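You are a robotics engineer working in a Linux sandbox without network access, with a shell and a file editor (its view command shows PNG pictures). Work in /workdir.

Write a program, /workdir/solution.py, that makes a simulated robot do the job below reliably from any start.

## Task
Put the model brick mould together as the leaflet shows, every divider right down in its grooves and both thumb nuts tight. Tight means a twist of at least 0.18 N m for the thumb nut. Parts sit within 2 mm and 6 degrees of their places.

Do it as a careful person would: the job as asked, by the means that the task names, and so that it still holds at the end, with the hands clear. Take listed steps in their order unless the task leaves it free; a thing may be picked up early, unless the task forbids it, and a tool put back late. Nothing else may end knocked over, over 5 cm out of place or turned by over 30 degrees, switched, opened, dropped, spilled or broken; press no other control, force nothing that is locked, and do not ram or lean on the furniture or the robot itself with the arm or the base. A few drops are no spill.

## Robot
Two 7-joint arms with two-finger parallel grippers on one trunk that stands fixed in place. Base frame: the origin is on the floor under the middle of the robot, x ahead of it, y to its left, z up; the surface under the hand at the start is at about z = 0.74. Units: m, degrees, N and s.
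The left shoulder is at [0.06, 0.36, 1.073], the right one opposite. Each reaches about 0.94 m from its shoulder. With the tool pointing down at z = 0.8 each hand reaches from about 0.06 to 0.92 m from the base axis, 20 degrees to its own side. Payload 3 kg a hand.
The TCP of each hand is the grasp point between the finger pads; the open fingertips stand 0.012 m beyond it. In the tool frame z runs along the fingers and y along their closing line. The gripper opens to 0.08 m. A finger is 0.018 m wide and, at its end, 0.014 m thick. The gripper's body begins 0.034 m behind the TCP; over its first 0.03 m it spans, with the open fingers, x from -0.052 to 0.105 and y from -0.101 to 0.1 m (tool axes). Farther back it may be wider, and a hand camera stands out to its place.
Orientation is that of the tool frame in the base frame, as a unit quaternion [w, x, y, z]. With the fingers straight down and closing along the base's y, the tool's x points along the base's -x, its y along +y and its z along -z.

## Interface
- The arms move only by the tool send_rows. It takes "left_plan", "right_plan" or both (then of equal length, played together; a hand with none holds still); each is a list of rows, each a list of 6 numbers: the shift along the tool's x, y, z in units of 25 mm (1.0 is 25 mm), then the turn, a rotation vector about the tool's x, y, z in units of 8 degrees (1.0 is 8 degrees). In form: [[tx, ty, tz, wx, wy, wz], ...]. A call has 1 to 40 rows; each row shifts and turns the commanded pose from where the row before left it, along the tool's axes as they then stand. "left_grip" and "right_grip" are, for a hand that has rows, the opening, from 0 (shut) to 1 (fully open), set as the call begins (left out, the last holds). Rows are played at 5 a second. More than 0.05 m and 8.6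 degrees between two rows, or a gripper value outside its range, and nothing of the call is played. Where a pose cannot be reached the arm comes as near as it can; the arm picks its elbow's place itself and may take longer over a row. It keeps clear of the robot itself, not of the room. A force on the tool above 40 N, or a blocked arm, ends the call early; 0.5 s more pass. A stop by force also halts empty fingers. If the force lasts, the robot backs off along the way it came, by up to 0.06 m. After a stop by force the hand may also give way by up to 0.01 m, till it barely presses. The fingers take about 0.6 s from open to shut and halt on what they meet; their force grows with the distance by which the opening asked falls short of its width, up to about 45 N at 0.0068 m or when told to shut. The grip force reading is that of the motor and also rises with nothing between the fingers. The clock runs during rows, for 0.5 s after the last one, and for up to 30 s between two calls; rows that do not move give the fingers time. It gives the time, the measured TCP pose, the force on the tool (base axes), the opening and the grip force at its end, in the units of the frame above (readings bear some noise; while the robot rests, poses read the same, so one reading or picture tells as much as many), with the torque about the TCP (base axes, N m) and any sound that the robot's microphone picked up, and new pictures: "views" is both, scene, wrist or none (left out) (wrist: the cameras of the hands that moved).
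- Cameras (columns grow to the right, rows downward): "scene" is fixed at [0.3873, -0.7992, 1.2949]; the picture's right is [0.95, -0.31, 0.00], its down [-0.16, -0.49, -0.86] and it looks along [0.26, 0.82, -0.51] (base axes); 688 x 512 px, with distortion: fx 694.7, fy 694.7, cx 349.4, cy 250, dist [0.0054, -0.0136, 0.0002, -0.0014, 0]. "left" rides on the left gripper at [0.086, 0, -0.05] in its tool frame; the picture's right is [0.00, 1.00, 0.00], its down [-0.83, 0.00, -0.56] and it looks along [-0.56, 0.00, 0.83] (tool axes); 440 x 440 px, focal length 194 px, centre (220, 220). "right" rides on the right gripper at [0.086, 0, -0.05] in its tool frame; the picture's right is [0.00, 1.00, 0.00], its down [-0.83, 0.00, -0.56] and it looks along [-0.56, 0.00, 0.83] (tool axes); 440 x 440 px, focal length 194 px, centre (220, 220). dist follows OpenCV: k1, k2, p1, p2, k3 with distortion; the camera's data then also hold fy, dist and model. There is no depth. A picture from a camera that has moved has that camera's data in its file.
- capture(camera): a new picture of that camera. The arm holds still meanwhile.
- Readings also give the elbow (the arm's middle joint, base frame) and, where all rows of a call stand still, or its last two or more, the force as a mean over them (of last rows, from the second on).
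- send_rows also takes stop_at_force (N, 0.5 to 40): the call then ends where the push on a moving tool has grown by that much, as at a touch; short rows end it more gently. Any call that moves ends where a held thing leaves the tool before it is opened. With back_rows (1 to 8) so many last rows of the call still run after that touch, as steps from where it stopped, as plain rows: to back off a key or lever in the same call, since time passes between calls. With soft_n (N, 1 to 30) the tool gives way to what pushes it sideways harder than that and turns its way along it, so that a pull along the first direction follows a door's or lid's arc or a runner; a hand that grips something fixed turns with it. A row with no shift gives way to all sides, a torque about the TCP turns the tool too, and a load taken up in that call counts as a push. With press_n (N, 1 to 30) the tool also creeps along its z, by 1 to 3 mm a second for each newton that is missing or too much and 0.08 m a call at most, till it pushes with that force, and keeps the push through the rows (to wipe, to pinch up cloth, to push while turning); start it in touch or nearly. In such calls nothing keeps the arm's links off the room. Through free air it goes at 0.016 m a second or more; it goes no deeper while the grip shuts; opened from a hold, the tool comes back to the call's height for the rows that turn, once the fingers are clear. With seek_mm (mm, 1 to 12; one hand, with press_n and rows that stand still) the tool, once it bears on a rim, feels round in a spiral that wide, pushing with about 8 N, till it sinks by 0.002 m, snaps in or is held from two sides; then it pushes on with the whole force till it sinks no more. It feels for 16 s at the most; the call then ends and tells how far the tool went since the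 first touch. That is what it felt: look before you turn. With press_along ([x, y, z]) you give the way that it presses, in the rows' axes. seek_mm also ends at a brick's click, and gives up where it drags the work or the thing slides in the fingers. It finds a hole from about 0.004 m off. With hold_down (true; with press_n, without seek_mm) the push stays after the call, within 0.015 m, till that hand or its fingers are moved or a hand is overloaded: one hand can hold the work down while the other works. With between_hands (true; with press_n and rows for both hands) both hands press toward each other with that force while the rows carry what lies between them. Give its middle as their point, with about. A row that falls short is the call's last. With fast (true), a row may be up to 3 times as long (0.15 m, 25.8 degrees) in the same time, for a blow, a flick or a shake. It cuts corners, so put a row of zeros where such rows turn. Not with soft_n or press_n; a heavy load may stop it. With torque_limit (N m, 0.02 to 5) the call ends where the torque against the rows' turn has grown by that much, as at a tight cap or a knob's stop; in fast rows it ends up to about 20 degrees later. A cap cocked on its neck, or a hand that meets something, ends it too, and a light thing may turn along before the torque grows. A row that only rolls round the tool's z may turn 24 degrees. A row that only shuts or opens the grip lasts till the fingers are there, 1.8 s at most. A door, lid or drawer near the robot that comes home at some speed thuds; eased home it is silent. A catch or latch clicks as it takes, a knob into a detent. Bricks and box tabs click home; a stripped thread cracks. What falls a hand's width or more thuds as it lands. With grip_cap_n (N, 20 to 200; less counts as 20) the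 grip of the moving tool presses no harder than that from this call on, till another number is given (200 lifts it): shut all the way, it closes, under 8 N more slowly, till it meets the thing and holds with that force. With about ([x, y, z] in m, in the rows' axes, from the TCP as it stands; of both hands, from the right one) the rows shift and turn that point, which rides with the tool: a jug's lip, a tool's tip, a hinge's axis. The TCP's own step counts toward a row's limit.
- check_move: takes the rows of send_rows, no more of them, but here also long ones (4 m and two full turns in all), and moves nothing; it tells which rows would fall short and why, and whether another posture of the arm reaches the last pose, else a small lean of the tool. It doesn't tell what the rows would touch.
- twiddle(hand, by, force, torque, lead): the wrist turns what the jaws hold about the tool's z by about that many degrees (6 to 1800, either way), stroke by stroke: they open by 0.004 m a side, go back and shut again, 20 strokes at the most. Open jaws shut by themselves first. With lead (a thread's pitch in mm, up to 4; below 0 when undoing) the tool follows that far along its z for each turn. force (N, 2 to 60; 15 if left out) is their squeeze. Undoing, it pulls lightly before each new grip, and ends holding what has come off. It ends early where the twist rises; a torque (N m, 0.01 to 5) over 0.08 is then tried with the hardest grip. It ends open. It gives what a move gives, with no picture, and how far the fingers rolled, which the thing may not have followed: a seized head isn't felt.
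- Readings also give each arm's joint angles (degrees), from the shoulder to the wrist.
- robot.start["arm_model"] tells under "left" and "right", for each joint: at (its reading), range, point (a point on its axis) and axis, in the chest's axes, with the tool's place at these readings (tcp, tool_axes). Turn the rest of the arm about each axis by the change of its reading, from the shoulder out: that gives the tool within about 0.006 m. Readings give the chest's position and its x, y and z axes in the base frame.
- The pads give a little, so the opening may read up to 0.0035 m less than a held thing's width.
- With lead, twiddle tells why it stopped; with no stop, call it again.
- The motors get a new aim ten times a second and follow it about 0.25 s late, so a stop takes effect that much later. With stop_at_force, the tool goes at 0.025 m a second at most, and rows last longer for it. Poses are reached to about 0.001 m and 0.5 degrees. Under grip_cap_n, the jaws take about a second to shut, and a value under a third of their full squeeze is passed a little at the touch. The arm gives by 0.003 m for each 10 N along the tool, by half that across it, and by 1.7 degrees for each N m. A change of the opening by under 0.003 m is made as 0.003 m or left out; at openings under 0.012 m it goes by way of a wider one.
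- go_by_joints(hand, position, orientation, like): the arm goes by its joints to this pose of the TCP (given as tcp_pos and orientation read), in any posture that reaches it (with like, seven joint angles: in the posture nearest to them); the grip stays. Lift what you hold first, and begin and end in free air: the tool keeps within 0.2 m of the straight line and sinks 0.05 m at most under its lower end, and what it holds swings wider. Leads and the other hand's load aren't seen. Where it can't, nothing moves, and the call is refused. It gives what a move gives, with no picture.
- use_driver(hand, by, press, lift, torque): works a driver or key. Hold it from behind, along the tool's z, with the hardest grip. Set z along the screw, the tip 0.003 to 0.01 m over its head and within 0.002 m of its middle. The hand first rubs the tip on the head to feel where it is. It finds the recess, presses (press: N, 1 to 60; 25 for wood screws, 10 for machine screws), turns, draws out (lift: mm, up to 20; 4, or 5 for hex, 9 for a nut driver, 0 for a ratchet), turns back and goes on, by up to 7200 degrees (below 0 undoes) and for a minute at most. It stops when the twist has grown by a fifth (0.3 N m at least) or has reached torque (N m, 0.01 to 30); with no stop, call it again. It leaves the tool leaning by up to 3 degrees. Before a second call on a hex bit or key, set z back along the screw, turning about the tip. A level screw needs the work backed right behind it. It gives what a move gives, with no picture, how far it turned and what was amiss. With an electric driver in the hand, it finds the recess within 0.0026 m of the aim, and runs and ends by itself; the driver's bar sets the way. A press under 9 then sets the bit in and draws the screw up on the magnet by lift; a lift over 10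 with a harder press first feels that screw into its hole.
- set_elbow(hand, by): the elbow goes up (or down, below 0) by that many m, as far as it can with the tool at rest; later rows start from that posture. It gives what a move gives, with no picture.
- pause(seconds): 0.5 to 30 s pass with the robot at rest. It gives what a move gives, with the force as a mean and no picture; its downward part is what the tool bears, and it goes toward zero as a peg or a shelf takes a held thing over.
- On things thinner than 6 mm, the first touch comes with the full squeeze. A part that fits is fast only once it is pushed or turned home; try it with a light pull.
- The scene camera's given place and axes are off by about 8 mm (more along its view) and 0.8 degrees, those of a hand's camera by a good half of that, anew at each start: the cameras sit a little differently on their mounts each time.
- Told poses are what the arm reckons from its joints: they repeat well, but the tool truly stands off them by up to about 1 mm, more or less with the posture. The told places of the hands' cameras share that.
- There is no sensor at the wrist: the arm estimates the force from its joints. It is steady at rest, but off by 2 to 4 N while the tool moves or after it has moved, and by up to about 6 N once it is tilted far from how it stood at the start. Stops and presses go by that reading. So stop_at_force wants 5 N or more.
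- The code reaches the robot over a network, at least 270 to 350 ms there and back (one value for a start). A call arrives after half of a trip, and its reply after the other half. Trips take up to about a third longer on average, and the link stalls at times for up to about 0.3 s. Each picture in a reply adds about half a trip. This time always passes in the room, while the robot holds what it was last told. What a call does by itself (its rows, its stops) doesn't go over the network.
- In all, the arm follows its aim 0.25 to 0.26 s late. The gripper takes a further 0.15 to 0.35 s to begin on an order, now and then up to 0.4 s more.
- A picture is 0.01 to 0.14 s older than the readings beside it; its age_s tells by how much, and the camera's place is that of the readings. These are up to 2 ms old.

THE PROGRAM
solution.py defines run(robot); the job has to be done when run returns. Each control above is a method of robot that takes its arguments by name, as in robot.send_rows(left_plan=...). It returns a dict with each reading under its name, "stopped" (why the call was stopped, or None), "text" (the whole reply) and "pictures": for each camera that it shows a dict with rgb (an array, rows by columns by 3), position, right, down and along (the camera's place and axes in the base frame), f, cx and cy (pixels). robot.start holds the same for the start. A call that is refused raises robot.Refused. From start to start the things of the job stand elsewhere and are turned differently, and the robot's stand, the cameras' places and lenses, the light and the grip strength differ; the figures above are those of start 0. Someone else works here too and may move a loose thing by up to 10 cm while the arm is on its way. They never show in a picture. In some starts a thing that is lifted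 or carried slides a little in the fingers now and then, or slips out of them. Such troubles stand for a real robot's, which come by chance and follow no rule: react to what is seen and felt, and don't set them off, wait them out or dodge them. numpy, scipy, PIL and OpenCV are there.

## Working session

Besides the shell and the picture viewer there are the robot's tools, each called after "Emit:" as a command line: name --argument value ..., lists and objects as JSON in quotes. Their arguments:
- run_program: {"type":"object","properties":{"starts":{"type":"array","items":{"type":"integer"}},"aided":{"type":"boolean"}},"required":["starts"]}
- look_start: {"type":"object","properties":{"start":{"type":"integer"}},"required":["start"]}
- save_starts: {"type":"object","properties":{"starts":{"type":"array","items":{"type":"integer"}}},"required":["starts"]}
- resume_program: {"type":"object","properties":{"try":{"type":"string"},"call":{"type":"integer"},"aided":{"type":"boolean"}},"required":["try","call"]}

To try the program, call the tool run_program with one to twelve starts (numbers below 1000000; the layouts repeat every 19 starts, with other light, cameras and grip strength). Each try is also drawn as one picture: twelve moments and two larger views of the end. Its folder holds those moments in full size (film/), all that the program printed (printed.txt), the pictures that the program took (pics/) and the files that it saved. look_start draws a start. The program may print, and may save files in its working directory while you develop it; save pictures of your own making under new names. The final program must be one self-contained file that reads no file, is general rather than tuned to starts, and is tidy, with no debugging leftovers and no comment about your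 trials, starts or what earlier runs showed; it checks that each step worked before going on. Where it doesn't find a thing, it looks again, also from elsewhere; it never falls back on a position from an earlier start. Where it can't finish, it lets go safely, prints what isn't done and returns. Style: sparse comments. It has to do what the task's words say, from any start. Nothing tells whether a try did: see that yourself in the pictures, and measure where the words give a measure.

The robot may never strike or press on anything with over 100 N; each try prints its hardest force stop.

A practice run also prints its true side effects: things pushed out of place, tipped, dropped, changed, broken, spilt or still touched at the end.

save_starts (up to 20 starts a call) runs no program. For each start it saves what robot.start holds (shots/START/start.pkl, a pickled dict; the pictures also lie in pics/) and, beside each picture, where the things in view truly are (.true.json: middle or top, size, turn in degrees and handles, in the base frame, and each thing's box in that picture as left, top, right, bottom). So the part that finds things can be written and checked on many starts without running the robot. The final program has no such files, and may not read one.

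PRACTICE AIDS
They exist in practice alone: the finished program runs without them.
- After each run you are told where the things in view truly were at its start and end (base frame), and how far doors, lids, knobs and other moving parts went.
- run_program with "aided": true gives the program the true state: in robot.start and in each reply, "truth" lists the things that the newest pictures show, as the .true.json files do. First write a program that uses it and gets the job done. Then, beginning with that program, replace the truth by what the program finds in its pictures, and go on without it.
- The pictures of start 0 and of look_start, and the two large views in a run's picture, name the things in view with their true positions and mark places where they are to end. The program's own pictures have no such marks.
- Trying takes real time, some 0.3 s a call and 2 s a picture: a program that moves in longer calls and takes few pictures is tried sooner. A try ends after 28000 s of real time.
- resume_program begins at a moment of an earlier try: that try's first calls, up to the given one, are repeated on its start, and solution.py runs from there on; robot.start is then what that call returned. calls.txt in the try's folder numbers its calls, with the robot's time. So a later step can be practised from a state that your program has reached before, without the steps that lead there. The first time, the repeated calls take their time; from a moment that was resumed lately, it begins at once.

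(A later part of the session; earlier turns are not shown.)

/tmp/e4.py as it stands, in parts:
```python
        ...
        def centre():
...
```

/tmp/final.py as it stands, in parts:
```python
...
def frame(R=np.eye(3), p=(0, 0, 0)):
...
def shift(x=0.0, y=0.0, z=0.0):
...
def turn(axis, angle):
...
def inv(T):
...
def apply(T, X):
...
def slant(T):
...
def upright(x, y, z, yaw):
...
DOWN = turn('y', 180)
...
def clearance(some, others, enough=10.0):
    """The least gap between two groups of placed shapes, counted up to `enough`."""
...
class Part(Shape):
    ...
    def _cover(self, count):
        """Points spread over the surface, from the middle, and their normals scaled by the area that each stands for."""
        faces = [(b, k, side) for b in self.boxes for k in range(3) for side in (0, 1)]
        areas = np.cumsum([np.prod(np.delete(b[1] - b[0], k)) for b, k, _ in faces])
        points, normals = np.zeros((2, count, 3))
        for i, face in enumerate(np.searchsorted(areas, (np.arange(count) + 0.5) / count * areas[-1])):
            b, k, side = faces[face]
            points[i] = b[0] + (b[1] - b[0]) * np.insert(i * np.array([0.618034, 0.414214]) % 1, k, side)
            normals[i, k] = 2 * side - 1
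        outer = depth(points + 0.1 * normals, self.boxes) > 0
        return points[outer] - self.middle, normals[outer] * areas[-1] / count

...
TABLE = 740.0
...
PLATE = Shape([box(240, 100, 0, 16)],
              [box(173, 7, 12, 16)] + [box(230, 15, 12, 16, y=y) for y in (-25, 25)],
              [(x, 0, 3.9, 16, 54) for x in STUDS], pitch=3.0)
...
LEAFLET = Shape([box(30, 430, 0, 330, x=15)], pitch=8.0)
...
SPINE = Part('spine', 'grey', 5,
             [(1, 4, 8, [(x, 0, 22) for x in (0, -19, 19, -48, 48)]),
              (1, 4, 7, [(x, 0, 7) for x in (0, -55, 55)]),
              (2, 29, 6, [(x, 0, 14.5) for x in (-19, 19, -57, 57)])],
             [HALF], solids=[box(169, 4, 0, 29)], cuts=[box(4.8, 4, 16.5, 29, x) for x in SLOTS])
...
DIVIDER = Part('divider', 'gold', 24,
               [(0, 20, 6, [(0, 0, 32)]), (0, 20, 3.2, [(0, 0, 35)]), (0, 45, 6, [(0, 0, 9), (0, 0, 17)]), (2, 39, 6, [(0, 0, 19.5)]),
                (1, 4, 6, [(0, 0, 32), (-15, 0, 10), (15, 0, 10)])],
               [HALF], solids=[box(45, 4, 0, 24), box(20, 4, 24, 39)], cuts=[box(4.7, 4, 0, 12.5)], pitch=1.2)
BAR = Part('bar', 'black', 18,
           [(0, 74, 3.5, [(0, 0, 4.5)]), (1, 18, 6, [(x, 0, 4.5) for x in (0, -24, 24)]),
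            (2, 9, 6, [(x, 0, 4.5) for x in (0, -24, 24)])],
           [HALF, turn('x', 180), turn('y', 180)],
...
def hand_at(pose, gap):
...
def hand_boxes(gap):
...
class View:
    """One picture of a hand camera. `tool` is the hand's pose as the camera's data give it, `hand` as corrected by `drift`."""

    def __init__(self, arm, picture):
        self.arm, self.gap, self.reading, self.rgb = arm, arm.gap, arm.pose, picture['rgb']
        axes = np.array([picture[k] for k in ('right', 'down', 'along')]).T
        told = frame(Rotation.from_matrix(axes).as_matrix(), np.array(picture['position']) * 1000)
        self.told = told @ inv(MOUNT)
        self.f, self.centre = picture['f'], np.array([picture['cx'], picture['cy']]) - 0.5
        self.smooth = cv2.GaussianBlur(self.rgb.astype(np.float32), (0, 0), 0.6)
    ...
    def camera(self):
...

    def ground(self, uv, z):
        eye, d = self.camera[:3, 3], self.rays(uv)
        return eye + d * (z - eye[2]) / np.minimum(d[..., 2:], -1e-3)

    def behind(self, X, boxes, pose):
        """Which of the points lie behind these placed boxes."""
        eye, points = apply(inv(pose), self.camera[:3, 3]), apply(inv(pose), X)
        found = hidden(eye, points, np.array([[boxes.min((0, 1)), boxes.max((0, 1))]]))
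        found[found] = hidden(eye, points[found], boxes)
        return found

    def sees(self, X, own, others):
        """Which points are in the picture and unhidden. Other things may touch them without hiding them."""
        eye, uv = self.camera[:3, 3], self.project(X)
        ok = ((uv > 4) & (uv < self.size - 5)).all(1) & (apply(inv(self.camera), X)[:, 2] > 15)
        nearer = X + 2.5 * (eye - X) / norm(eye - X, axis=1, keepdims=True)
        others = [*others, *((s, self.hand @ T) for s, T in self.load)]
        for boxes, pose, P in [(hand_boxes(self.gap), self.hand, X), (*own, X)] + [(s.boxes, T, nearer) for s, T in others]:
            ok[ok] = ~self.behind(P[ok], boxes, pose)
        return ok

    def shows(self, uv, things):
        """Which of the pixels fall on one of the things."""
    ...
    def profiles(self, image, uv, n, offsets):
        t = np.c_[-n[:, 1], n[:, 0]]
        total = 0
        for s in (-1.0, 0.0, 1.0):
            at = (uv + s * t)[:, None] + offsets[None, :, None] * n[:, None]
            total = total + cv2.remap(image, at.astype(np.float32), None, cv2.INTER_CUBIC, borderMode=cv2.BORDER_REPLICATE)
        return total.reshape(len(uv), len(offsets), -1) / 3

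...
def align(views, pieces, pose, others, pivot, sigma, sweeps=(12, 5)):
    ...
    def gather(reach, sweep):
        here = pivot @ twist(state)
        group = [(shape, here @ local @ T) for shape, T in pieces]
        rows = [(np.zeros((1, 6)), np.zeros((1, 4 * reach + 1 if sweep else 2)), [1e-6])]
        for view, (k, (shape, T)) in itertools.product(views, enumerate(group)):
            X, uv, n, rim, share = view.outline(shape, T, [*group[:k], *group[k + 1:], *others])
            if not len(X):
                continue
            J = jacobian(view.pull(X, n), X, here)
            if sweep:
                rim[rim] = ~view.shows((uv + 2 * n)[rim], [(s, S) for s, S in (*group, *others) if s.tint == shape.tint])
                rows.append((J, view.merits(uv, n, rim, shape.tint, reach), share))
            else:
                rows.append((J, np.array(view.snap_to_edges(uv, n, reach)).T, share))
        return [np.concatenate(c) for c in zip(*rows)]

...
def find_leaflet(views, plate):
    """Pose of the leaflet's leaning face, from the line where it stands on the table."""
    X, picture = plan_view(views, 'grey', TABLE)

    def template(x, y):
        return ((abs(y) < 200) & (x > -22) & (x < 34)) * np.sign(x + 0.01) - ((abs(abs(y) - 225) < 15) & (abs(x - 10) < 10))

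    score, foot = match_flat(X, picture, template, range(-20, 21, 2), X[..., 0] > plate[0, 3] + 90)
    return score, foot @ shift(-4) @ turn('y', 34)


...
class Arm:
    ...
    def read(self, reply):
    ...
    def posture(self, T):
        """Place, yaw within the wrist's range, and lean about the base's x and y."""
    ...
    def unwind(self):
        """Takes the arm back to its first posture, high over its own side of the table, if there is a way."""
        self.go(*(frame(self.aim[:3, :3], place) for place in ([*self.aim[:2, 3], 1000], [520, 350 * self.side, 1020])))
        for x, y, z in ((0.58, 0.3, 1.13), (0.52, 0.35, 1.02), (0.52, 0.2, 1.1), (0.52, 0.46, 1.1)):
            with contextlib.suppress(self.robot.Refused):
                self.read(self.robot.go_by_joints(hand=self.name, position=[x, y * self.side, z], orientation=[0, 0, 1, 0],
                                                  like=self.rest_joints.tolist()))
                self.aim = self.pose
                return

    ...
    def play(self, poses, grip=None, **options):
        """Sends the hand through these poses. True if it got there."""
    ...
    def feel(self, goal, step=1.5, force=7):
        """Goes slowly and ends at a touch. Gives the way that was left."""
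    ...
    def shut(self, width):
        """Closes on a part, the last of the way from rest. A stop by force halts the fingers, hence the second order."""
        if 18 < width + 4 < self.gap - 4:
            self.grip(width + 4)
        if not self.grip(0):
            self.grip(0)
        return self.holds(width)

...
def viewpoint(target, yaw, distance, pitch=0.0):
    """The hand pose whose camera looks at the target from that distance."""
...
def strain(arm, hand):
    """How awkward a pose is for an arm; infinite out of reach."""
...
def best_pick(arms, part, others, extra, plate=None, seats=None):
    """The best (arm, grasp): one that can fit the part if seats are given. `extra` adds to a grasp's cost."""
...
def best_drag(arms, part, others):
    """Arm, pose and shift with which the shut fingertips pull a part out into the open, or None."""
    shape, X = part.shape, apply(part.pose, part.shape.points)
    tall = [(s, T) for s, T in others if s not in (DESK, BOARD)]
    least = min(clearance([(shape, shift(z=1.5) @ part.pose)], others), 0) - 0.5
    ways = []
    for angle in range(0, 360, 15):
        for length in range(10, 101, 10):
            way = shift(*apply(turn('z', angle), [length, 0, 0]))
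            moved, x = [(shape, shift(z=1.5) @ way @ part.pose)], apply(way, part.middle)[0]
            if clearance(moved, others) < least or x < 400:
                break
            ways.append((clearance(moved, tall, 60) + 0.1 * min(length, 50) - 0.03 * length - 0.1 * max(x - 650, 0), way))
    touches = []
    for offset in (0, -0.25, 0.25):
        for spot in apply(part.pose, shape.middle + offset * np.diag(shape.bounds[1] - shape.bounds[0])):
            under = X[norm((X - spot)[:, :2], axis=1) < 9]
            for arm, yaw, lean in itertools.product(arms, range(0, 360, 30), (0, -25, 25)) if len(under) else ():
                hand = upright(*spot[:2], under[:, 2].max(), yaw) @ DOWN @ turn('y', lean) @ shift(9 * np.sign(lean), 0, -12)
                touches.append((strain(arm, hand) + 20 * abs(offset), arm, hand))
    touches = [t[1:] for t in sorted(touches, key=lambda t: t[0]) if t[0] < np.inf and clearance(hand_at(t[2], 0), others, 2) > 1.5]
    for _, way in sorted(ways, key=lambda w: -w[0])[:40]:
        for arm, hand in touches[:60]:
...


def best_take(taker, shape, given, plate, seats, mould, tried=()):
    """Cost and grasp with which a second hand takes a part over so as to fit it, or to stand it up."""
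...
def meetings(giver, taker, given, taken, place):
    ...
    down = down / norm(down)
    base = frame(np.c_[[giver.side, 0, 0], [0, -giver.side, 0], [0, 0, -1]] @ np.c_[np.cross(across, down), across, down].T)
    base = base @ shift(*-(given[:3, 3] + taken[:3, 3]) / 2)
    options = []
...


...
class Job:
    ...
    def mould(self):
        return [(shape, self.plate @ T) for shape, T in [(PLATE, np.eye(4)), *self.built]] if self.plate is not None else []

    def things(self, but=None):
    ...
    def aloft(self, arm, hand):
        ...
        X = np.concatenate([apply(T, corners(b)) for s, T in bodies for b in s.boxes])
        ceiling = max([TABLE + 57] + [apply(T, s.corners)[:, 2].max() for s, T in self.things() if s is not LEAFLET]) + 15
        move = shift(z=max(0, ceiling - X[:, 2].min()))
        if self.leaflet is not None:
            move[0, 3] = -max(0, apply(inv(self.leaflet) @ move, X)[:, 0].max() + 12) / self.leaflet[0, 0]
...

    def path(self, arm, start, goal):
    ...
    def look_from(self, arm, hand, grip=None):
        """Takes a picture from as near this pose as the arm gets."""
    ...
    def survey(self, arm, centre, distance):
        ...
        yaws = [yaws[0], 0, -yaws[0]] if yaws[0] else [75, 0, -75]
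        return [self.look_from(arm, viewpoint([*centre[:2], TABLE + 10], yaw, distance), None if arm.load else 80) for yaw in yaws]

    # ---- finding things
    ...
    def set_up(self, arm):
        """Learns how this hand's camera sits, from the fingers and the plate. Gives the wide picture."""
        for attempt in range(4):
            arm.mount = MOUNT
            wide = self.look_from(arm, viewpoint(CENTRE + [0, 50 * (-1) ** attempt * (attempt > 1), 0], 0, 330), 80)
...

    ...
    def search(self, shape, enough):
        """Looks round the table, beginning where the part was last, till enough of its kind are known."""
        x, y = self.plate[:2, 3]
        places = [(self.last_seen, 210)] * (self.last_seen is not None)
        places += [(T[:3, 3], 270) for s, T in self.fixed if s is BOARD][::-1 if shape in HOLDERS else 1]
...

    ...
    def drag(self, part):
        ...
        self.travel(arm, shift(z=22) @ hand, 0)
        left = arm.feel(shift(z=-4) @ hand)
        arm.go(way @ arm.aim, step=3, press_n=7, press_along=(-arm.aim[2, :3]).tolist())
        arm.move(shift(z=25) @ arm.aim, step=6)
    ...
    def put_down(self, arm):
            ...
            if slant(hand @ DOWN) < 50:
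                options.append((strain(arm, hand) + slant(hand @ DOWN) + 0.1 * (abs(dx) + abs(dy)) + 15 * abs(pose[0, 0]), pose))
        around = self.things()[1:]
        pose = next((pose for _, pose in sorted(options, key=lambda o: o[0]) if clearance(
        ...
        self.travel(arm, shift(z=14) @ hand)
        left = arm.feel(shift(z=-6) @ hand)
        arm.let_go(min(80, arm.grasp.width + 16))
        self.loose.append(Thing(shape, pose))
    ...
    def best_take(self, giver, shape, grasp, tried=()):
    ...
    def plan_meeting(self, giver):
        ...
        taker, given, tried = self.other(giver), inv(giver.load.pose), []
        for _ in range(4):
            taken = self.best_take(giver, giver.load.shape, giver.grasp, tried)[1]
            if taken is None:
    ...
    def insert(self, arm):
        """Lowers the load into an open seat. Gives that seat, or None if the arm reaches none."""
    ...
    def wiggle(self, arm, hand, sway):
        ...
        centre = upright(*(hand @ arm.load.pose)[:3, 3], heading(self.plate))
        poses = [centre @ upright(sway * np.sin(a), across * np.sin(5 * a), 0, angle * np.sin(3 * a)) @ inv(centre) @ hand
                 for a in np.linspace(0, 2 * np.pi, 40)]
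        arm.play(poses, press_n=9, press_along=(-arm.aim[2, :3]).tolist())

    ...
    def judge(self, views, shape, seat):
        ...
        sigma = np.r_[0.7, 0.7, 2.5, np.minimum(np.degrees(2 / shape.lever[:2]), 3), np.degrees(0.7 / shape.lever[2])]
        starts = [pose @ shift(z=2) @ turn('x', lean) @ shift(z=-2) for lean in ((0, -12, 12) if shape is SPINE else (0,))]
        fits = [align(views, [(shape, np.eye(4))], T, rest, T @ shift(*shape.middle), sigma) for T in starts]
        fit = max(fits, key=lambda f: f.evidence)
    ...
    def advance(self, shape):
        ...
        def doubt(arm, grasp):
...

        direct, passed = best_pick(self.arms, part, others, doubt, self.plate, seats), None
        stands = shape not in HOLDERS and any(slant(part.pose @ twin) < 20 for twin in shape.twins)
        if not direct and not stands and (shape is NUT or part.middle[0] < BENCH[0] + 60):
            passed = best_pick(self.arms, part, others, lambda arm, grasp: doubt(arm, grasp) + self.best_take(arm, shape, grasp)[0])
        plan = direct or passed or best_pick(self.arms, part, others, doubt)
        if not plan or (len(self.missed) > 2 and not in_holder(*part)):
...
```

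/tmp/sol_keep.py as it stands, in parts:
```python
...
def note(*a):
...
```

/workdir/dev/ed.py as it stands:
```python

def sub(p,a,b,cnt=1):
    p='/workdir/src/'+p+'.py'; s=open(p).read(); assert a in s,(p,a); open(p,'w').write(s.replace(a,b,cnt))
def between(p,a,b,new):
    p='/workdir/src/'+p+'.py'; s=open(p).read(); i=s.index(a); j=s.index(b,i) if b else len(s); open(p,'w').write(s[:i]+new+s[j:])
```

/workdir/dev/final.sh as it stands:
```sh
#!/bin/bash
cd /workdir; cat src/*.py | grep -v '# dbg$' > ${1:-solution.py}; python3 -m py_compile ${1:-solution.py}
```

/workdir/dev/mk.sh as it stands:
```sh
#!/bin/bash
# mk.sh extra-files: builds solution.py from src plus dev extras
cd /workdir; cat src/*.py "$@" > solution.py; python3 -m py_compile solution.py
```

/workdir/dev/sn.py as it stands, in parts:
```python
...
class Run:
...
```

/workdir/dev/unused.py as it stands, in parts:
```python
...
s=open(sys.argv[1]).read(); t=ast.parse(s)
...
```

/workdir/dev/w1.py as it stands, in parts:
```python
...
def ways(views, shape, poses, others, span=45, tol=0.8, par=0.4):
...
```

```bash
cd /workdir; python3 - <<'E'
import sys; sys.path.insert(0,'dev')
from ed import *
sub('b_shape','"""Points spread over the surface, from the middle, and their normals scaled by the area that each stands for."""',
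 '"""Points spread over the surface, from the middle, and their normals scaled by the area of each."""')
sub('b_shape',"""               [(0, 20, 6, [(0, 0, 32)]), (0, 20, 3.2, [(0, 0, 35)]), (0, 45, 6, [(0, 0, 9), (0, 0, 17)]), (2, 39, 6, [(0, 0, 19.5)]),
                (1, 4, 6, [(0, 0, 32), (-15, 0, 10), (15, 0, 10)])],
""","""               [(0, 20, 6, [(0, 0, 32)]),
                (0, 20, 3.2, [(0, 0, 35)]),
                (0, 45, 6, [(0, 0, 9), (0, 0, 17)]),
                (2, 39, 6, [(0, 0, 19.5)]),
                (1, 4, 6, [(0, 0, 32), (-15, 0, 10), (15, 0, 10)])],
""")
sub('c_view','''"""One picture of a hand camera. `tool` is the hand's pose as the camera's data give it, `hand` as corrected by `drift`."""''',
 '''"""One picture of a hand camera. `tool` is the hand's pose by the camera's data; `hand` adds `drift` to it."""''')
between('c_view','    def ground(self','    def behind(','')
sub('c_view',"""        for boxes, pose, P in [(hand_boxes(self.gap), self.hand, X), (*own, X)] + [(s.boxes, T, nearer) for s, T in others]:
""","""        covers = [(hand_boxes(self.gap), self.hand, X), (*own, X)] + [(s.boxes, T, nearer) for s, T in others]
        for boxes, pose, P in covers:
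""")
sub('c_view',"""            at = (uv + s * t)[:, None] + offsets[None, :, None] * n[:, None]
            total = total + cv2.remap(image, at.astype(np.float32), None, cv2.INTER_CUBIC, borderMode=cv2.BORDER_REPLICATE)
""","""            at = ((uv + s * t)[:, None] + offsets[None, :, None] * n[:, None]).astype(np.float32)
            total = total + cv2.remap(image, at, None, cv2.INTER_CUBIC, borderMode=cv2.BORDER_REPLICATE)
""")
sub('c_view',"""                rim[rim] = ~view.shows((uv + 2 * n)[rim], [(s, S) for s, S in (*group, *others) if s.tint == shape.tint])
""","""                alike = [(s, S) for s, S in (*group, *others) if s.tint == shape.tint]
                rim[rim] = ~view.shows((uv + 2 * n)[rim], alike)
""")
sub('d_find',"""        return ((abs(y) < 200) & (x > -22) & (x < 34)) * np.sign(x + 0.01) - ((abs(abs(y) - 225) < 15) & (abs(x - 10) < 10))
""","""        beside = (abs(abs(y) - 225) < 15) & (abs(x - 10) < 10)
        return ((abs(y) < 200) & (x > -22) & (x < 34)) * np.sign(x + 0.01) - beside
""")
sub('d_find','''"""Pose of the leaflet's leaning face, from the line where it stands on the table."""''','''"""Score and pose of the leaflet's leaning face, from the line where it stands on the table."""''')
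sub('e_arm',"""                self.read(self.robot.go_by_joints(hand=self.name, position=[x, y * self.side, z], orientation=[0, 0, 1, 0],
                                                  like=self.rest_joints.tolist()))
""","""                self.read(self.robot.go_by_joints(hand=self.name, position=[x, y * self.side, z],
                                                  orientation=[0, 0, 1, 0], like=self.rest_joints.tolist()))
""")
sub('e_arm','"""Closes on a part, the last of the way from rest. A stop by force halts the fingers, hence the second order."""',
 '"""Closes on a part, the last of the way from rest. A stop by force halts the fingers, so it tries twice."""')
sub('f_plan',"""            ways.append((clearance(moved, tall, 60) + 0.1 * min(length, 50) - 0.03 * length - 0.1 * max(x - 650, 0), way))
""","""            merit = clearance(moved, tall, 60) + 0.1 * min(length, 50) - 0.03 * length - 0.1 * max(x - 650, 0)
            ways.append((merit, way))
""")
sub('f_plan',"""                hand = upright(*spot[:2], under[:, 2].max(), yaw) @ DOWN @ turn('y', lean) @ shift(9 * np.sign(lean), 0, -12)
""","""                tip = upright(*spot[:2], under[:, 2].max(), yaw) @ DOWN @ turn('y', lean)
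                hand = tip @ shift(9 * np.sign(lean), 0, -12)
""")
sub('f_plan',"""    touches = [t[1:] for t in sorted(touches, key=lambda t: t[0]) if t[0] < np.inf and clearance(hand_at(t[2], 0), others, 2) > 1.5]
""","""    touches = [(arm, hand) for cost, arm, hand in sorted(touches, key=lambda t: t[0])
               if cost < np.inf and clearance(hand_at(hand, 0), others, 2) > 1.5]
""")
sub('f_plan',"""    base = frame(np.c_[[giver.side, 0, 0], [0, -giver.side, 0], [0, 0, -1]] @ np.c_[np.cross(across, down), across, down].T)
""","""    base = frame(np.diag([giver.side, -giver.side, -1]) @ np.array([np.cross(across, down), across, down]))
""")
sub('g_job',"""        return [(shape, self.plate @ T) for shape, T in [(PLATE, np.eye(4)), *self.built]] if self.plate is not None else []
""","""        if self.plate is None:
            return []
        return [(PLATE, self.plate)] + [(shape, self.plate @ T) for shape, T in self.built]
""")
sub('g_job',"""        ceiling = max([TABLE + 57] + [apply(T, s.corners)[:, 2].max() for s, T in self.things() if s is not LEAFLET]) + 15
        move = shift(z=max(0, ceiling - X[:, 2].min()))
""","""        top = max([TABLE + 57] + [apply(T, s.corners)[:, 2].max() for s, T in self.things() if s is not LEAFLET])
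        move = shift(z=max(0, top + 15 - X[:, 2].min()))
""")
sub('g_job',"""        return [self.look_from(arm, viewpoint([*centre[:2], TABLE + 10], yaw, distance), None if arm.load else 80) for yaw in yaws]
""","""        target, grip = [*centre[:2], TABLE + 10], None if arm.load else 80
        return [self.look_from(arm, viewpoint(target, yaw, distance), grip) for yaw in yaws]
""")
sub('g_job',"""                options.append((strain(arm, hand) + slant(hand @ DOWN) + 0.1 * (abs(dx) + abs(dy)) + 15 * abs(pose[0, 0]), pose))
""","""                cost = strain(arm, hand) + slant(hand @ DOWN) + 0.1 * (abs(dx) + abs(dy)) + 15 * abs(pose[0, 0])
                options.append((cost, pose))
""")
sub('g_job',"""        poses = [centre @ upright(sway * np.sin(a), across * np.sin(5 * a), 0, angle * np.sin(3 * a)) @ inv(centre) @ hand
                 for a in np.linspace(0, 2 * np.pi, 40)]
        arm.play(poses, press_n=9,""","""        moves = [upright(sway * np.sin(a), across * np.sin(5 * a), 0, angle * np.sin(3 * a))
                 for a in np.linspace(0, 2 * np.pi, 40)]
        arm.play([centre @ T @ inv(centre) @ hand for T in moves], press_n=9,""")
sub('g_job',"""        starts = [pose @ shift(z=2) @ turn('x', lean) @ shift(z=-2) for lean in ((0, -12, 12) if shape is SPINE else (0,))]
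""","""        leans = (0, -12, 12) if shape is SPINE else (0,)
        starts = [pose @ shift(z=2) @ turn('x', lean) @ shift(z=-2) for lean in leans]
""")
sub('g_job',"""            passed = best_pick(self.arms, part, others, lambda arm, grasp: doubt(arm, grasp) + self.best_take(arm, shape, grasp)[0])
""","""            passed = best_pick(self.arms, part, others,
                               lambda arm, grasp: doubt(arm, grasp) + self.best_take(arm, shape, grasp)[0])
""")
sub('g_job',"        x, y = self.plate[:2, 3]\n","        y = self.plate[1, 3]\n")
sub('g_job',"        left = arm.feel(shift(z=-4) @ hand)\n        note('drag', part.shape.name, arm.name, arm.posture(hand), way[:3, 3], 'left %.1f' % left)","        arm.feel(shift(z=-4) @ hand)\n        note('drag', part.shape.name, arm.name, arm.posture(hand), way[:3, 3], 'left %.1f' % (arm.pose - hand)[2, 3])")
sub('g_job',"        left = arm.feel(shift(z=-6) @ hand)\n        note('down', shape.name, pose[:3, 3], slant(pose), arm.posture(hand), 'left %.1f' % left)","        arm.feel(shift(z=-6) @ hand)\n        note('down', shape.name, pose[:3, 3], slant(pose), arm.posture(hand), 'left %.1f' % (arm.pose - hand)[2, 3])")
sub('g_job',"""        for attempt in range(4):
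            options = seatings""","""        for _ in range(4):
            options = seatings""")
E
dev/final.sh /tmp/final.py; python3 dev/unused.py /tmp/final.py; grep -n "#" /tmp/final.py | cut -c1-140; grep -n "ground" dev/*.py | head -3
```

```text
arg doubt arm
68:# ---------------------------------------------------------------- shapes
293:# ---------------------------------------------------------------- pictures
590:# ---------------------------------------------------------------- finding things
857:# ---------------------------------------------------------------- arms
1011:# ---------------------------------------------------------------- choosing grasps
1013:# `hold` is the hand's pose in the part's frame once shut; `reach` the one it comes in, maybe rolled.
1187:# ---------------------------------------------------------------- the job
1192:TORQUE = 0.3  # N m; well over the 0.18 wanted, as the wrist's reading is rough
1229:    # ---- moving about
1279:    # ---- finding things
1397:    # ---- handling
1418:        if rival is not None and shape.long:  # seen from straight above, grooves are easily mistaken
dev/s7.py:10:            eye=v.camera[:3,3]; G=v.ground(uu,740); free=v.sees(G).reshape(440,440); free=cv2.erode(free.astype(np.uint8),np.ones((7,7)))>0
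dev/t4.py:5:    g=v.ground(uv,741); best=np.where((g[:,0]>380)&(g[:,0]<860)&(abs(g[:,1])<520),norm(g-eye,axis=1),1e9); lab=np.where(best<1e8,1,0)
```

```bash
cd /workdir; cat dev/x_resume.py dev/resume.txt dev/dbg.py | cut -c1-220; sed -n 60,95p runs/028_start73/dbg.txt | cut -c1-150; python3 - <<'E'
import sys; sys.path.insert(0,'dev')
from sn import *
print([s['call'] for s in Run('028_start73').snaps])
E
```

```text
_hook0 = hook
def hook(job):
    import pickle
    job = _hook0(job); name, call = open('/workdir/dev/resume.txt').read().split(); snaps = []
    with open('/workdir/runs/%s/snap.pkl' % name, 'rb') as f:
        while True:
            try: snaps.append(pickle.load(f))
            except EOFError: break
    d = [s for s in snaps if s['call'] <= int(call)][-1]
    def explore():
        restore(job, d)
        for a in job.arms: a.rest_joints = np.array([5., -3, 2, 130, 0, 53, 7])
        seats = list(SEATS)
        job.todo = [next(s for s in seats if s[0] is x[0] and np.allclose(s[1], x[1])) for x in job.todo]
    job.explore = explore
    return job
025_start65 333

np.set_printoptions(precision=1, suppress=True, linewidth=250)
def note(*a):
    with open('dbg.txt','a') as f: print(*['%.2f'%x if isinstance(x,float) else x for x in a],file=f)
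def offset(shape,A,B): return np.r_[apply(inv(A)@B,shape.middle)-shape.middle,untwist(inv(A)@B)[3:]]
def hook(job):
    advance = job.advance
    job.advance = lambda shape: (snapshot(job), advance(shape))
    return job

def dump(job, kind, arm, views, shape=None, seat=None):
    import pickle
    d = dict(kind=kind, arm=arm.name, mount=arm.mount, bias=arm.bias, skew=arm.skew, colour=arm.table_colour, plate=job.plate,
             views=[(v.tag, v.gap, [(s.name, T) for s, T in v.load]) for v in views], built=[(s.name, T) for s, T in job.built],
             loose=[(t.shape.name, t.pose) for t in job.loose], shape=(shape or arm.load.shape).name, seat=seat,
             load=arm.load and arm.load.pose, grasp=arm.grasp and tuple(arm.grasp))
    with open('state.pkl', 'ab') as f: pickle.dump(d, f)
def true_place(view, name, near):
    c = [np.array(t['centre']) * 1000 for t in view.truth or [] if t['name'].endswith(name) or name == 'plate' and t['name'] == 'mould plate']
    return min(c, key=lambda p: norm(p - near)) if c else None
def versus(view, plate, shape, pose):
    p, mid = true_place(view, 'plate', 0), apply(pose, shape.middle)
    q = true_place(view, shape.name, mid)
    if p is None or q is None: return []
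    p[2] = 742
    return ['| plate err', (plate[:3, 3] - p) @ plate[:3, :3], 'rel err', ((mid - plate[:3, 3]) - (q - p)) @ plate[:3, :3], 'true', (q - p) @ plate[:3, :3]]
def names():
    return {**{s.name: s for s in PARTS}, 'plate': PLATE, 'board': BOARD, 'desk': DESK, 'leaflet': LEAFLET, 'hd': HOLDERS[DIVIDER], 'hs': HOLDERS[SPINE]}
def snapshot(job):
    import pickle
    n = {id(s): k for k, s in names().items()}; pack = lambda L: [(n[id(s)], T) for s, T in L]
    d = dict(call=job.robot.count, plate=job.plate, leaflet=job.leaflet, fixed=pack(job.fixed), loose=pack(job.loose), built=pack(job.built), todo=pack(job.todo), last_seen=job.last_seen,
             arms=[dict(mount=a.mount, skew=a.skew, bias=a.bias, table_colour=a.table_colour, aim=a.aim) for a in job.arms])
    with open('snap.pkl', 'ab') as f: pickle.dump(d, f)
def restore(job, d):
    n = names(); un = lambda L: [(n[s], T) for s, T in L]
    job.plate, job.leaflet, job.last_seen = d['plate'], d['leaflet'], d['last_seen']
    job.fixed, job.built, job.todo, job.loose = un(d['fixed']), un(d['built']), un(d['todo']), [Thing(*x) for x in un(d['loose'])]
    for a, s in zip(job.arms, d['arms']): a.__dict__.update(s); a.read(a.reply)
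  depth [0.1 0.2 2.3] F [0.6, 0.3, 8.5]
  stop right 227.30 [0.  0.2 0. ] [-1.0, -2.1, 9.3] 11.80 None press
  load 83 [-0.1 -0.4 -2.2 -0.2  2.1 -0.5] q 0.70
  plate [-0.2 -0.2  0.3  0.   0.   0. ] q 0.50 | plate err [0.9 0.  0.1] rel err [0.7 0.8 3.1] true [ -0.7 -25.7  25. ]
  depth [-0.   0.1  2.4] F [-1.0, -2.1, 9.3]
judge rail 86 [-0.2 -0.3  0.5  0.1  0.1  0.2] apart 0.9 q [0.73] | plate err [ 0.7  0.2 -0.5] rel err [ 0.3 -0.6  1.2] true [ -0.5 -24.7  25. ]
  ways 139 0 [-55, 61, 23]
judge spine 90 [  0.2   3.    0.6 -13.7  -0.1  -0. ] apart 6.6 q [0.14, 0.4, -0.02] | plate err [ 0.7  0.2 -0.5] rel err [ 0.4 -0.1  0.3] true [-0.2  
nudge left [ 0.2  6.5 40.4] [726.1 101.6 819.7 -75.    9.1 -33.8]
judge spine 103 [ 0.  -0.2 -0.9 -0.5  0.1 -0.1] apart 1.2 q [0.5, 0.12, 0.05] | plate err [ 0.7  0.2 -0.5] rel err [ 0.  -0.2 -0.2] true [-0.  0. 25.]
== rail right direct 249.30
pick rail right 106 True q 0.85 [-0.1 -0.1  0.9 -0.  -0.   0.3] hand [ 815.5 -151.   776.2  -90.1   -0.    -0. ] open 28 [-19.    0.   28.5]
  near q 0.93 0.89 [-0.2 -0.1  0.1  0.  -0.  -0. ] [-0.2 -0.   0.1  0.  -0.   0. ]
  ways 99 0 [94, 57, 136]
!! the rail lies the other way round
judge spine 110 [ 0.2 -0.3 -0.5 -0.5 -0.3 -0. ] apart 1.0 q [0.44, -0.02, 0.06] | plate err [ 0.7  0.2 -0.5] rel err [ 0.3 -0.3  0.2] true [-0.  0. 25
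== rail right direct 288.80
pick rail right 112 True q 0.74 [-1.5  0.4 -0.1  0.  -0.  -0.1] hand [ 815.5 -217.7  777.3   90.2   -0.    -0. ] open 28 [-48.    0.   28.5]
  near q 0.85 0.79 [-0.2  0.2 -0.2  0.   0.   0.1] [-0.1  0.1 -0.1  0.  -0.   0. ]
  ways 68 0 [119, 16, 172]
!! the rail lies the other way round
judge spine 116 [-0.1 -0.2  1.4 -0.6 -0.3  0. ] apart 1.9 q [0.43, 0.04, 0.11] | plate err [ 0.7  0.2 -0.5] rel err [-0.1 -0.2  2.1] true [-0.  0. 25.
== rail right direct 302.40
pick rail right 118 True q 0.87 [-1.6  0.1  0.1  0.  -0.   0. ] hand [ 814.8 -152.3  777.1  -89.9    0.     0. ] open 28 [-19.    0.   28.5]
  near q 0.92 0.84 [ 0.   0.4 -0.2 -0.  -0.  -0. ] [ 0.   0.2 -0.5 -0.1 -0.  -0.1]
  ways 94 0 [77, 57, 114]
  shut -0.26 11.80
  load 126 [ 0.1  0.  -0.6 -0.1  0.2 -0.1] q 0.82
  plate [-0.1 -0.8  0.2  0.1 -0.1 -0. ] q 0.72 | plate err [ 0.6 -0.6 -0.3] rel err [ 0.6 -0.1  0.4] true [25.4 25.4 84. ]
  load 129 [ 0.1 -0.1 -1.3 -0.1 -0.3 -0. ] q 0.68
  plate [ 0.1  0.2  0.6 -0.1  0.  -0. ] q 0.55 | plate err [ 0.7 -0.4  0.3] rel err [0.4 0.3 1. ] true [-0.8 24.  34. ]
  load 132 [ 0.1 -0.  -0.5 -0.1  0.3 -0.1] q 0.62
  plate [ 0.2  0.3  0.1 -0.1  0.  -0.1] q 0.37 | plate err [ 0.9 -0.1  0.4] rel err [ 0.7  0.3 -0.6] true [-0.6 25.  26. ]
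  depth [ 0.1  0.3 -0.3] F [-0.5, -1.7, 5.6]
judge rail 135 [-0.2 -0.3  0.2  0.5 -0.1  0.1] apart 0.7 q [0.67] | plate err [ 0.8 -0.2  0.5] rel err [ 0.4 -0.7  1. ] true [-0.2 26.  25. ]
  ways 143 0 [16, 67, 92]
[35, 60, 88, 108, 114, 137, 174, 196, 218, 240, 262, 283, 306, 358, 373]
```

```bash
cd /workdir; echo "028_start73 88" > dev/resume.txt; dev/mk.sh dev/rec.py dev/dbg.py dev/x_resume.py; sed -n 86,90p runs/028_start73/calls.txt | cut -c1-150
```

```text
86 232.2 s capture
87 236.3 s send_rows
88 236.7 s capture
89 243.4 s send_rows
90 243.8 s capture
```

Emit:
resume_program --try "028_start73" --call 88 --aided true

```text
start 73: the program ran to its end; ended at 1356 s after 334 calls; force stops 1, the hardest at 40 N; side effects: none; picture: runs/029_start73/film.png
truly, at the start (base frame, m): mould plate middle [0.674, 0.108, 0.768], turned -75.0 degrees; slotted spine middle [0.802, 0.395, 0.764], turned -95.0 degrees; mould divider middle [0.603, 0.473, 0.769], turned -95.0 degrees; mould divider middle [0.592, 0.354, 0.769], turned -95.0 degrees; mould divider middle [0.668, 0.467, 0.769], turned -95.0 degrees; mould divider middle [0.657, 0.348, 0.769], turned -95.0 degrees; mould divider middle [0.727, 0.402, 0.769], turned -95.0 degrees; side rail middle [0.75, -0.17, 0.762], turned -90.0 degrees; clamp bar middle [0.635, -0.08, 0.752], turned -90.0 degrees; side rail middle [0.815, -0.17, 0.762], turned -90.0 degrees; clamp bar middle [0.635, -0.14, 0.752], turned -90.0 degrees; thumb nut middle [0.6, -0.205, 0.761], turned -90.0 degrees; thumb nut middle [0.66, -0.255, 0.761], turned -90.0 degrees; clamp parts board middle [0.71, -0.17, 0.744], turned -90.0 degrees; divider parts board middle [0.707, 0.403, 0.75], turned -95.0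 degrees
truly, at the end (base frame, m): mould plate middle [0.673, 0.11, 0.768], turned -75.0 degrees; slotted spine middle [0.673, 0.11, 0.767], turned -75.0 degrees; mould divider middle [0.655, 0.184, 0.777], turned -166.0 degrees; mould divider middle [0.683, 0.073, 0.777], turned -166.0 degrees; mould divider middle [0.664, 0.147, 0.777], turned -165.0 degrees; mould divider middle [0.693, 0.037, 0.777], turned -166.0 degrees; mould divider middle [0.674, 0.11, 0.777], turned -166.0 degrees; side rail middle [0.649, 0.104, 0.767], turned -75.0 degrees; clamp bar middle [0.698, 0.017, 0.782], turned -76.0 degrees; side rail middle [0.698, 0.117, 0.767], turned 105.0 degrees; clamp bar middle [0.649, 0.204, 0.782], turned -76.0 degrees; thumb nut middle [0.698, 0.016, 0.8], turned -119.0 degrees; thumb nut middle [0.649, 0.204, 0.8], turned -24.0 degrees; divider parts board middle [0.707, 0.403, 0.75], turned -95.0 degrees; clamp parts board middle [0.71, -0.17, 0.744], turned -90.0 degrees
The mould is together and both nuts are tight.
```

```bash
cd /workdir; head -30 runs/029_start73/dbg.txt | cut -c1-150; grep -n "stop.*force\|!!" runs/029_start73/dbg.txt | grep -v "push" | cut -c1-200; grep -i "force" runs/029_start73/calls.txt | head; ls runs/029_start73 | head -20
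```

```text
judge spine 2 [  0.3   3.   -0.2 -13.9  -0.1   0. ] apart 6.6 q [0.13, 0.4, -0.0] | plate err [ 0.7  0.2 -0.5] rel err [ 0.5 -0.2 -0.5] true [-0.2  3.
nudge left [ 0.2  6.5 39.6] [726.1 101.6 818.9 -75.    9.1 -33.8]
judge spine 15 [ 0.1 -0.1 -0.9 -0.4  0.  -0.1] apart 1.1 q [0.5, 0.04, 0.1] | plate err [ 0.7  0.2 -0.5] rel err [ 0.1 -0.1 -0.2] true [-0.  0. 25.]
== rail right direct 246.70
pick rail right 18 True q 0.85 [-0.3 -0.4  1.  -0.  -0.   0.3] hand [ 815.5 -151.   776.2  -90.1   -0.    -0. ] open 28 [-19.    0.   28.5]
  near q 0.93 0.88 [-0.3  0.1  0.2  0.  -0.  -0. ] [-0.2  0.   0.3 -0.  -0.  -0. ]
  ways 97 0 [93, 54, 136]
  ways 157 1 [56, 109, 104]
  shut 0.74 11.80
  load 33 [ 0.2 -0.3 -0.4 -0.2  1.  -0.2] q 0.74
  plate [-0.2 -0.8  0.2  0.1 -0.  -0. ] q 0.71 | plate err [ 0.5 -0.6 -0.3] rel err [1.6 0.2 1.8] true [24.2 24.7 84. ]
  load 36 [-0.6 -0.1  0.3 -0.1 -0.   0. ] q 0.65
  plate [ 0.3  0.2  0.5 -0.1  0.  -0. ] q 0.54 | plate err [ 0.8 -0.4  0.2] rel err [0.9 0.6 0.9] true [-1.8 24.3 32. ]
  load 39 [-0.6 -0.1  0.4 -0.1 -0.  -0. ] q 0.64
  plate [ 0.2  0.2  0.1 -0.1 -0.  -0. ] q 0.37 | plate err [ 1.  -0.1  0.3] rel err [0.8 0.3 0.3] true [-0.6 25.  26. ]
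  depth [0.3 0.2 0.6] F [-0.7, -1.4, 4.9]
judge rail 42 [-0.  -0.1  0.2  0.5 -0.1 -0. ] apart 0.5 q [0.68] | plate err [ 0.4 -0.3  0.4] rel err [0.5 0.1 0.9] true [-0.5 25.  25. ]
  ways 160 0 [17, 79, 98]
judge spine 46 [ 0.  -3.   0.6 13.   0.  -0.1] apart 6.4 q [0.18, 0.02, 0.46] | plate err [ 0.4 -0.3  0.4] rel err [ 0.8 -0.1  0.3] true [-0.8 -2.9 26
nudge left [ 0.  -6.2 40.4] [702.2  95.5 820.7 -74.9   9.1 -33.9]
judge spine 59 [-0.2  0.3 -1.1 -0.5  0.2  0. ] apart 1.4 q [0.48, 0.11, 0.05] | plate err [ 0.4 -0.3  0.4] rel err [ 0.7 -0.  -0.4] true [-0.9  0.3 25
== divider left direct 365.80
pick divider left 61 True q 0.67 [-0.3 -0.4  0.6 -0.1  0.  -0.3] hand [656.7 347.  787.6  -4.8  -0.    0. ] open 36 [ 0.  0. 38.]
  near q 0.67 0.69 [-0.3  0.2  0.2 -0.3 -0.  -0.2] [-0.2 -0.1  0.4 -0.1  0.  -0.1]
  shut -0.06 19.40
  load 70 [-0.  -0.1 -0.3  0.2  0.  -0.2] q 0.76
  plate [-1.4  0.2 -0.1 -0.1  0.1 -0.2] q 0.63 | plate err [-1.  -0.   0.3] rel err [0.4 0.1 0.7] true [52.5 -0.6 88.1]
  load 73 [-0.1 -0.  -0.3  0.2  0.  -0.3] q 0.77
  plate [ 0.2  0.  -0.  -0.   0.   0. ] q 0.59 | plate err [-0.8 -0.   0.3] rel err [0.5 0.1 0.7] true [75.3 -0.5 63.1]
  load 76 [ 0.   0.1 -0.3 -0.   0.3 -0.1] q 0.47
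89:  stop left 605.50 [ 0.1 -0.1  1.7] [-0.5, -0.1, 1.7] 80.20 stopped in row 9 (left hand): the force on the tool changed by as much as was asked; the c 
106:  stop left 658.60 [-0.2 -0.6  1.4] [-0.1, 0.1, 0.5] 73.30 stopped in row 1 (left hand): the force on the tool passed its limit at 40 N (the readings 
124:  stop right 724.80 [0.5 0.1 9.6] [0.8, -1.1, 2.2] 25.80 stopped in row 8 (right hand): the force on the tool changed by as much as was asked; the  
145:  stop right 1029.20 [ 0.8 -0.3  6.5] [0.2, -1.2, 3.0] 25.50 stopped in row 14 (right hand): the force on the tool changed by as much as was asked; the 
155:  stop left 1071.70 [0.1 0.9 9.4] [0.7, 0.6, 1.3] 25.50 stopped in row 8 (left hand): the force on the tool changed by as much as was asked; the c 
calls.txt
dbg.txt
film
film.png
log.pkl
pics
printed.txt
snap.pkl
solution.py
state.pkl
```

```bash
cd /workdir; dev/final.sh; grep -c "" solution.py; grep -n "note(\|dump(\|dbg\|truth\|Recorder\|open(" solution.py; cp solution.py /workdir/dev/final_a.py
```

```text
1784
```

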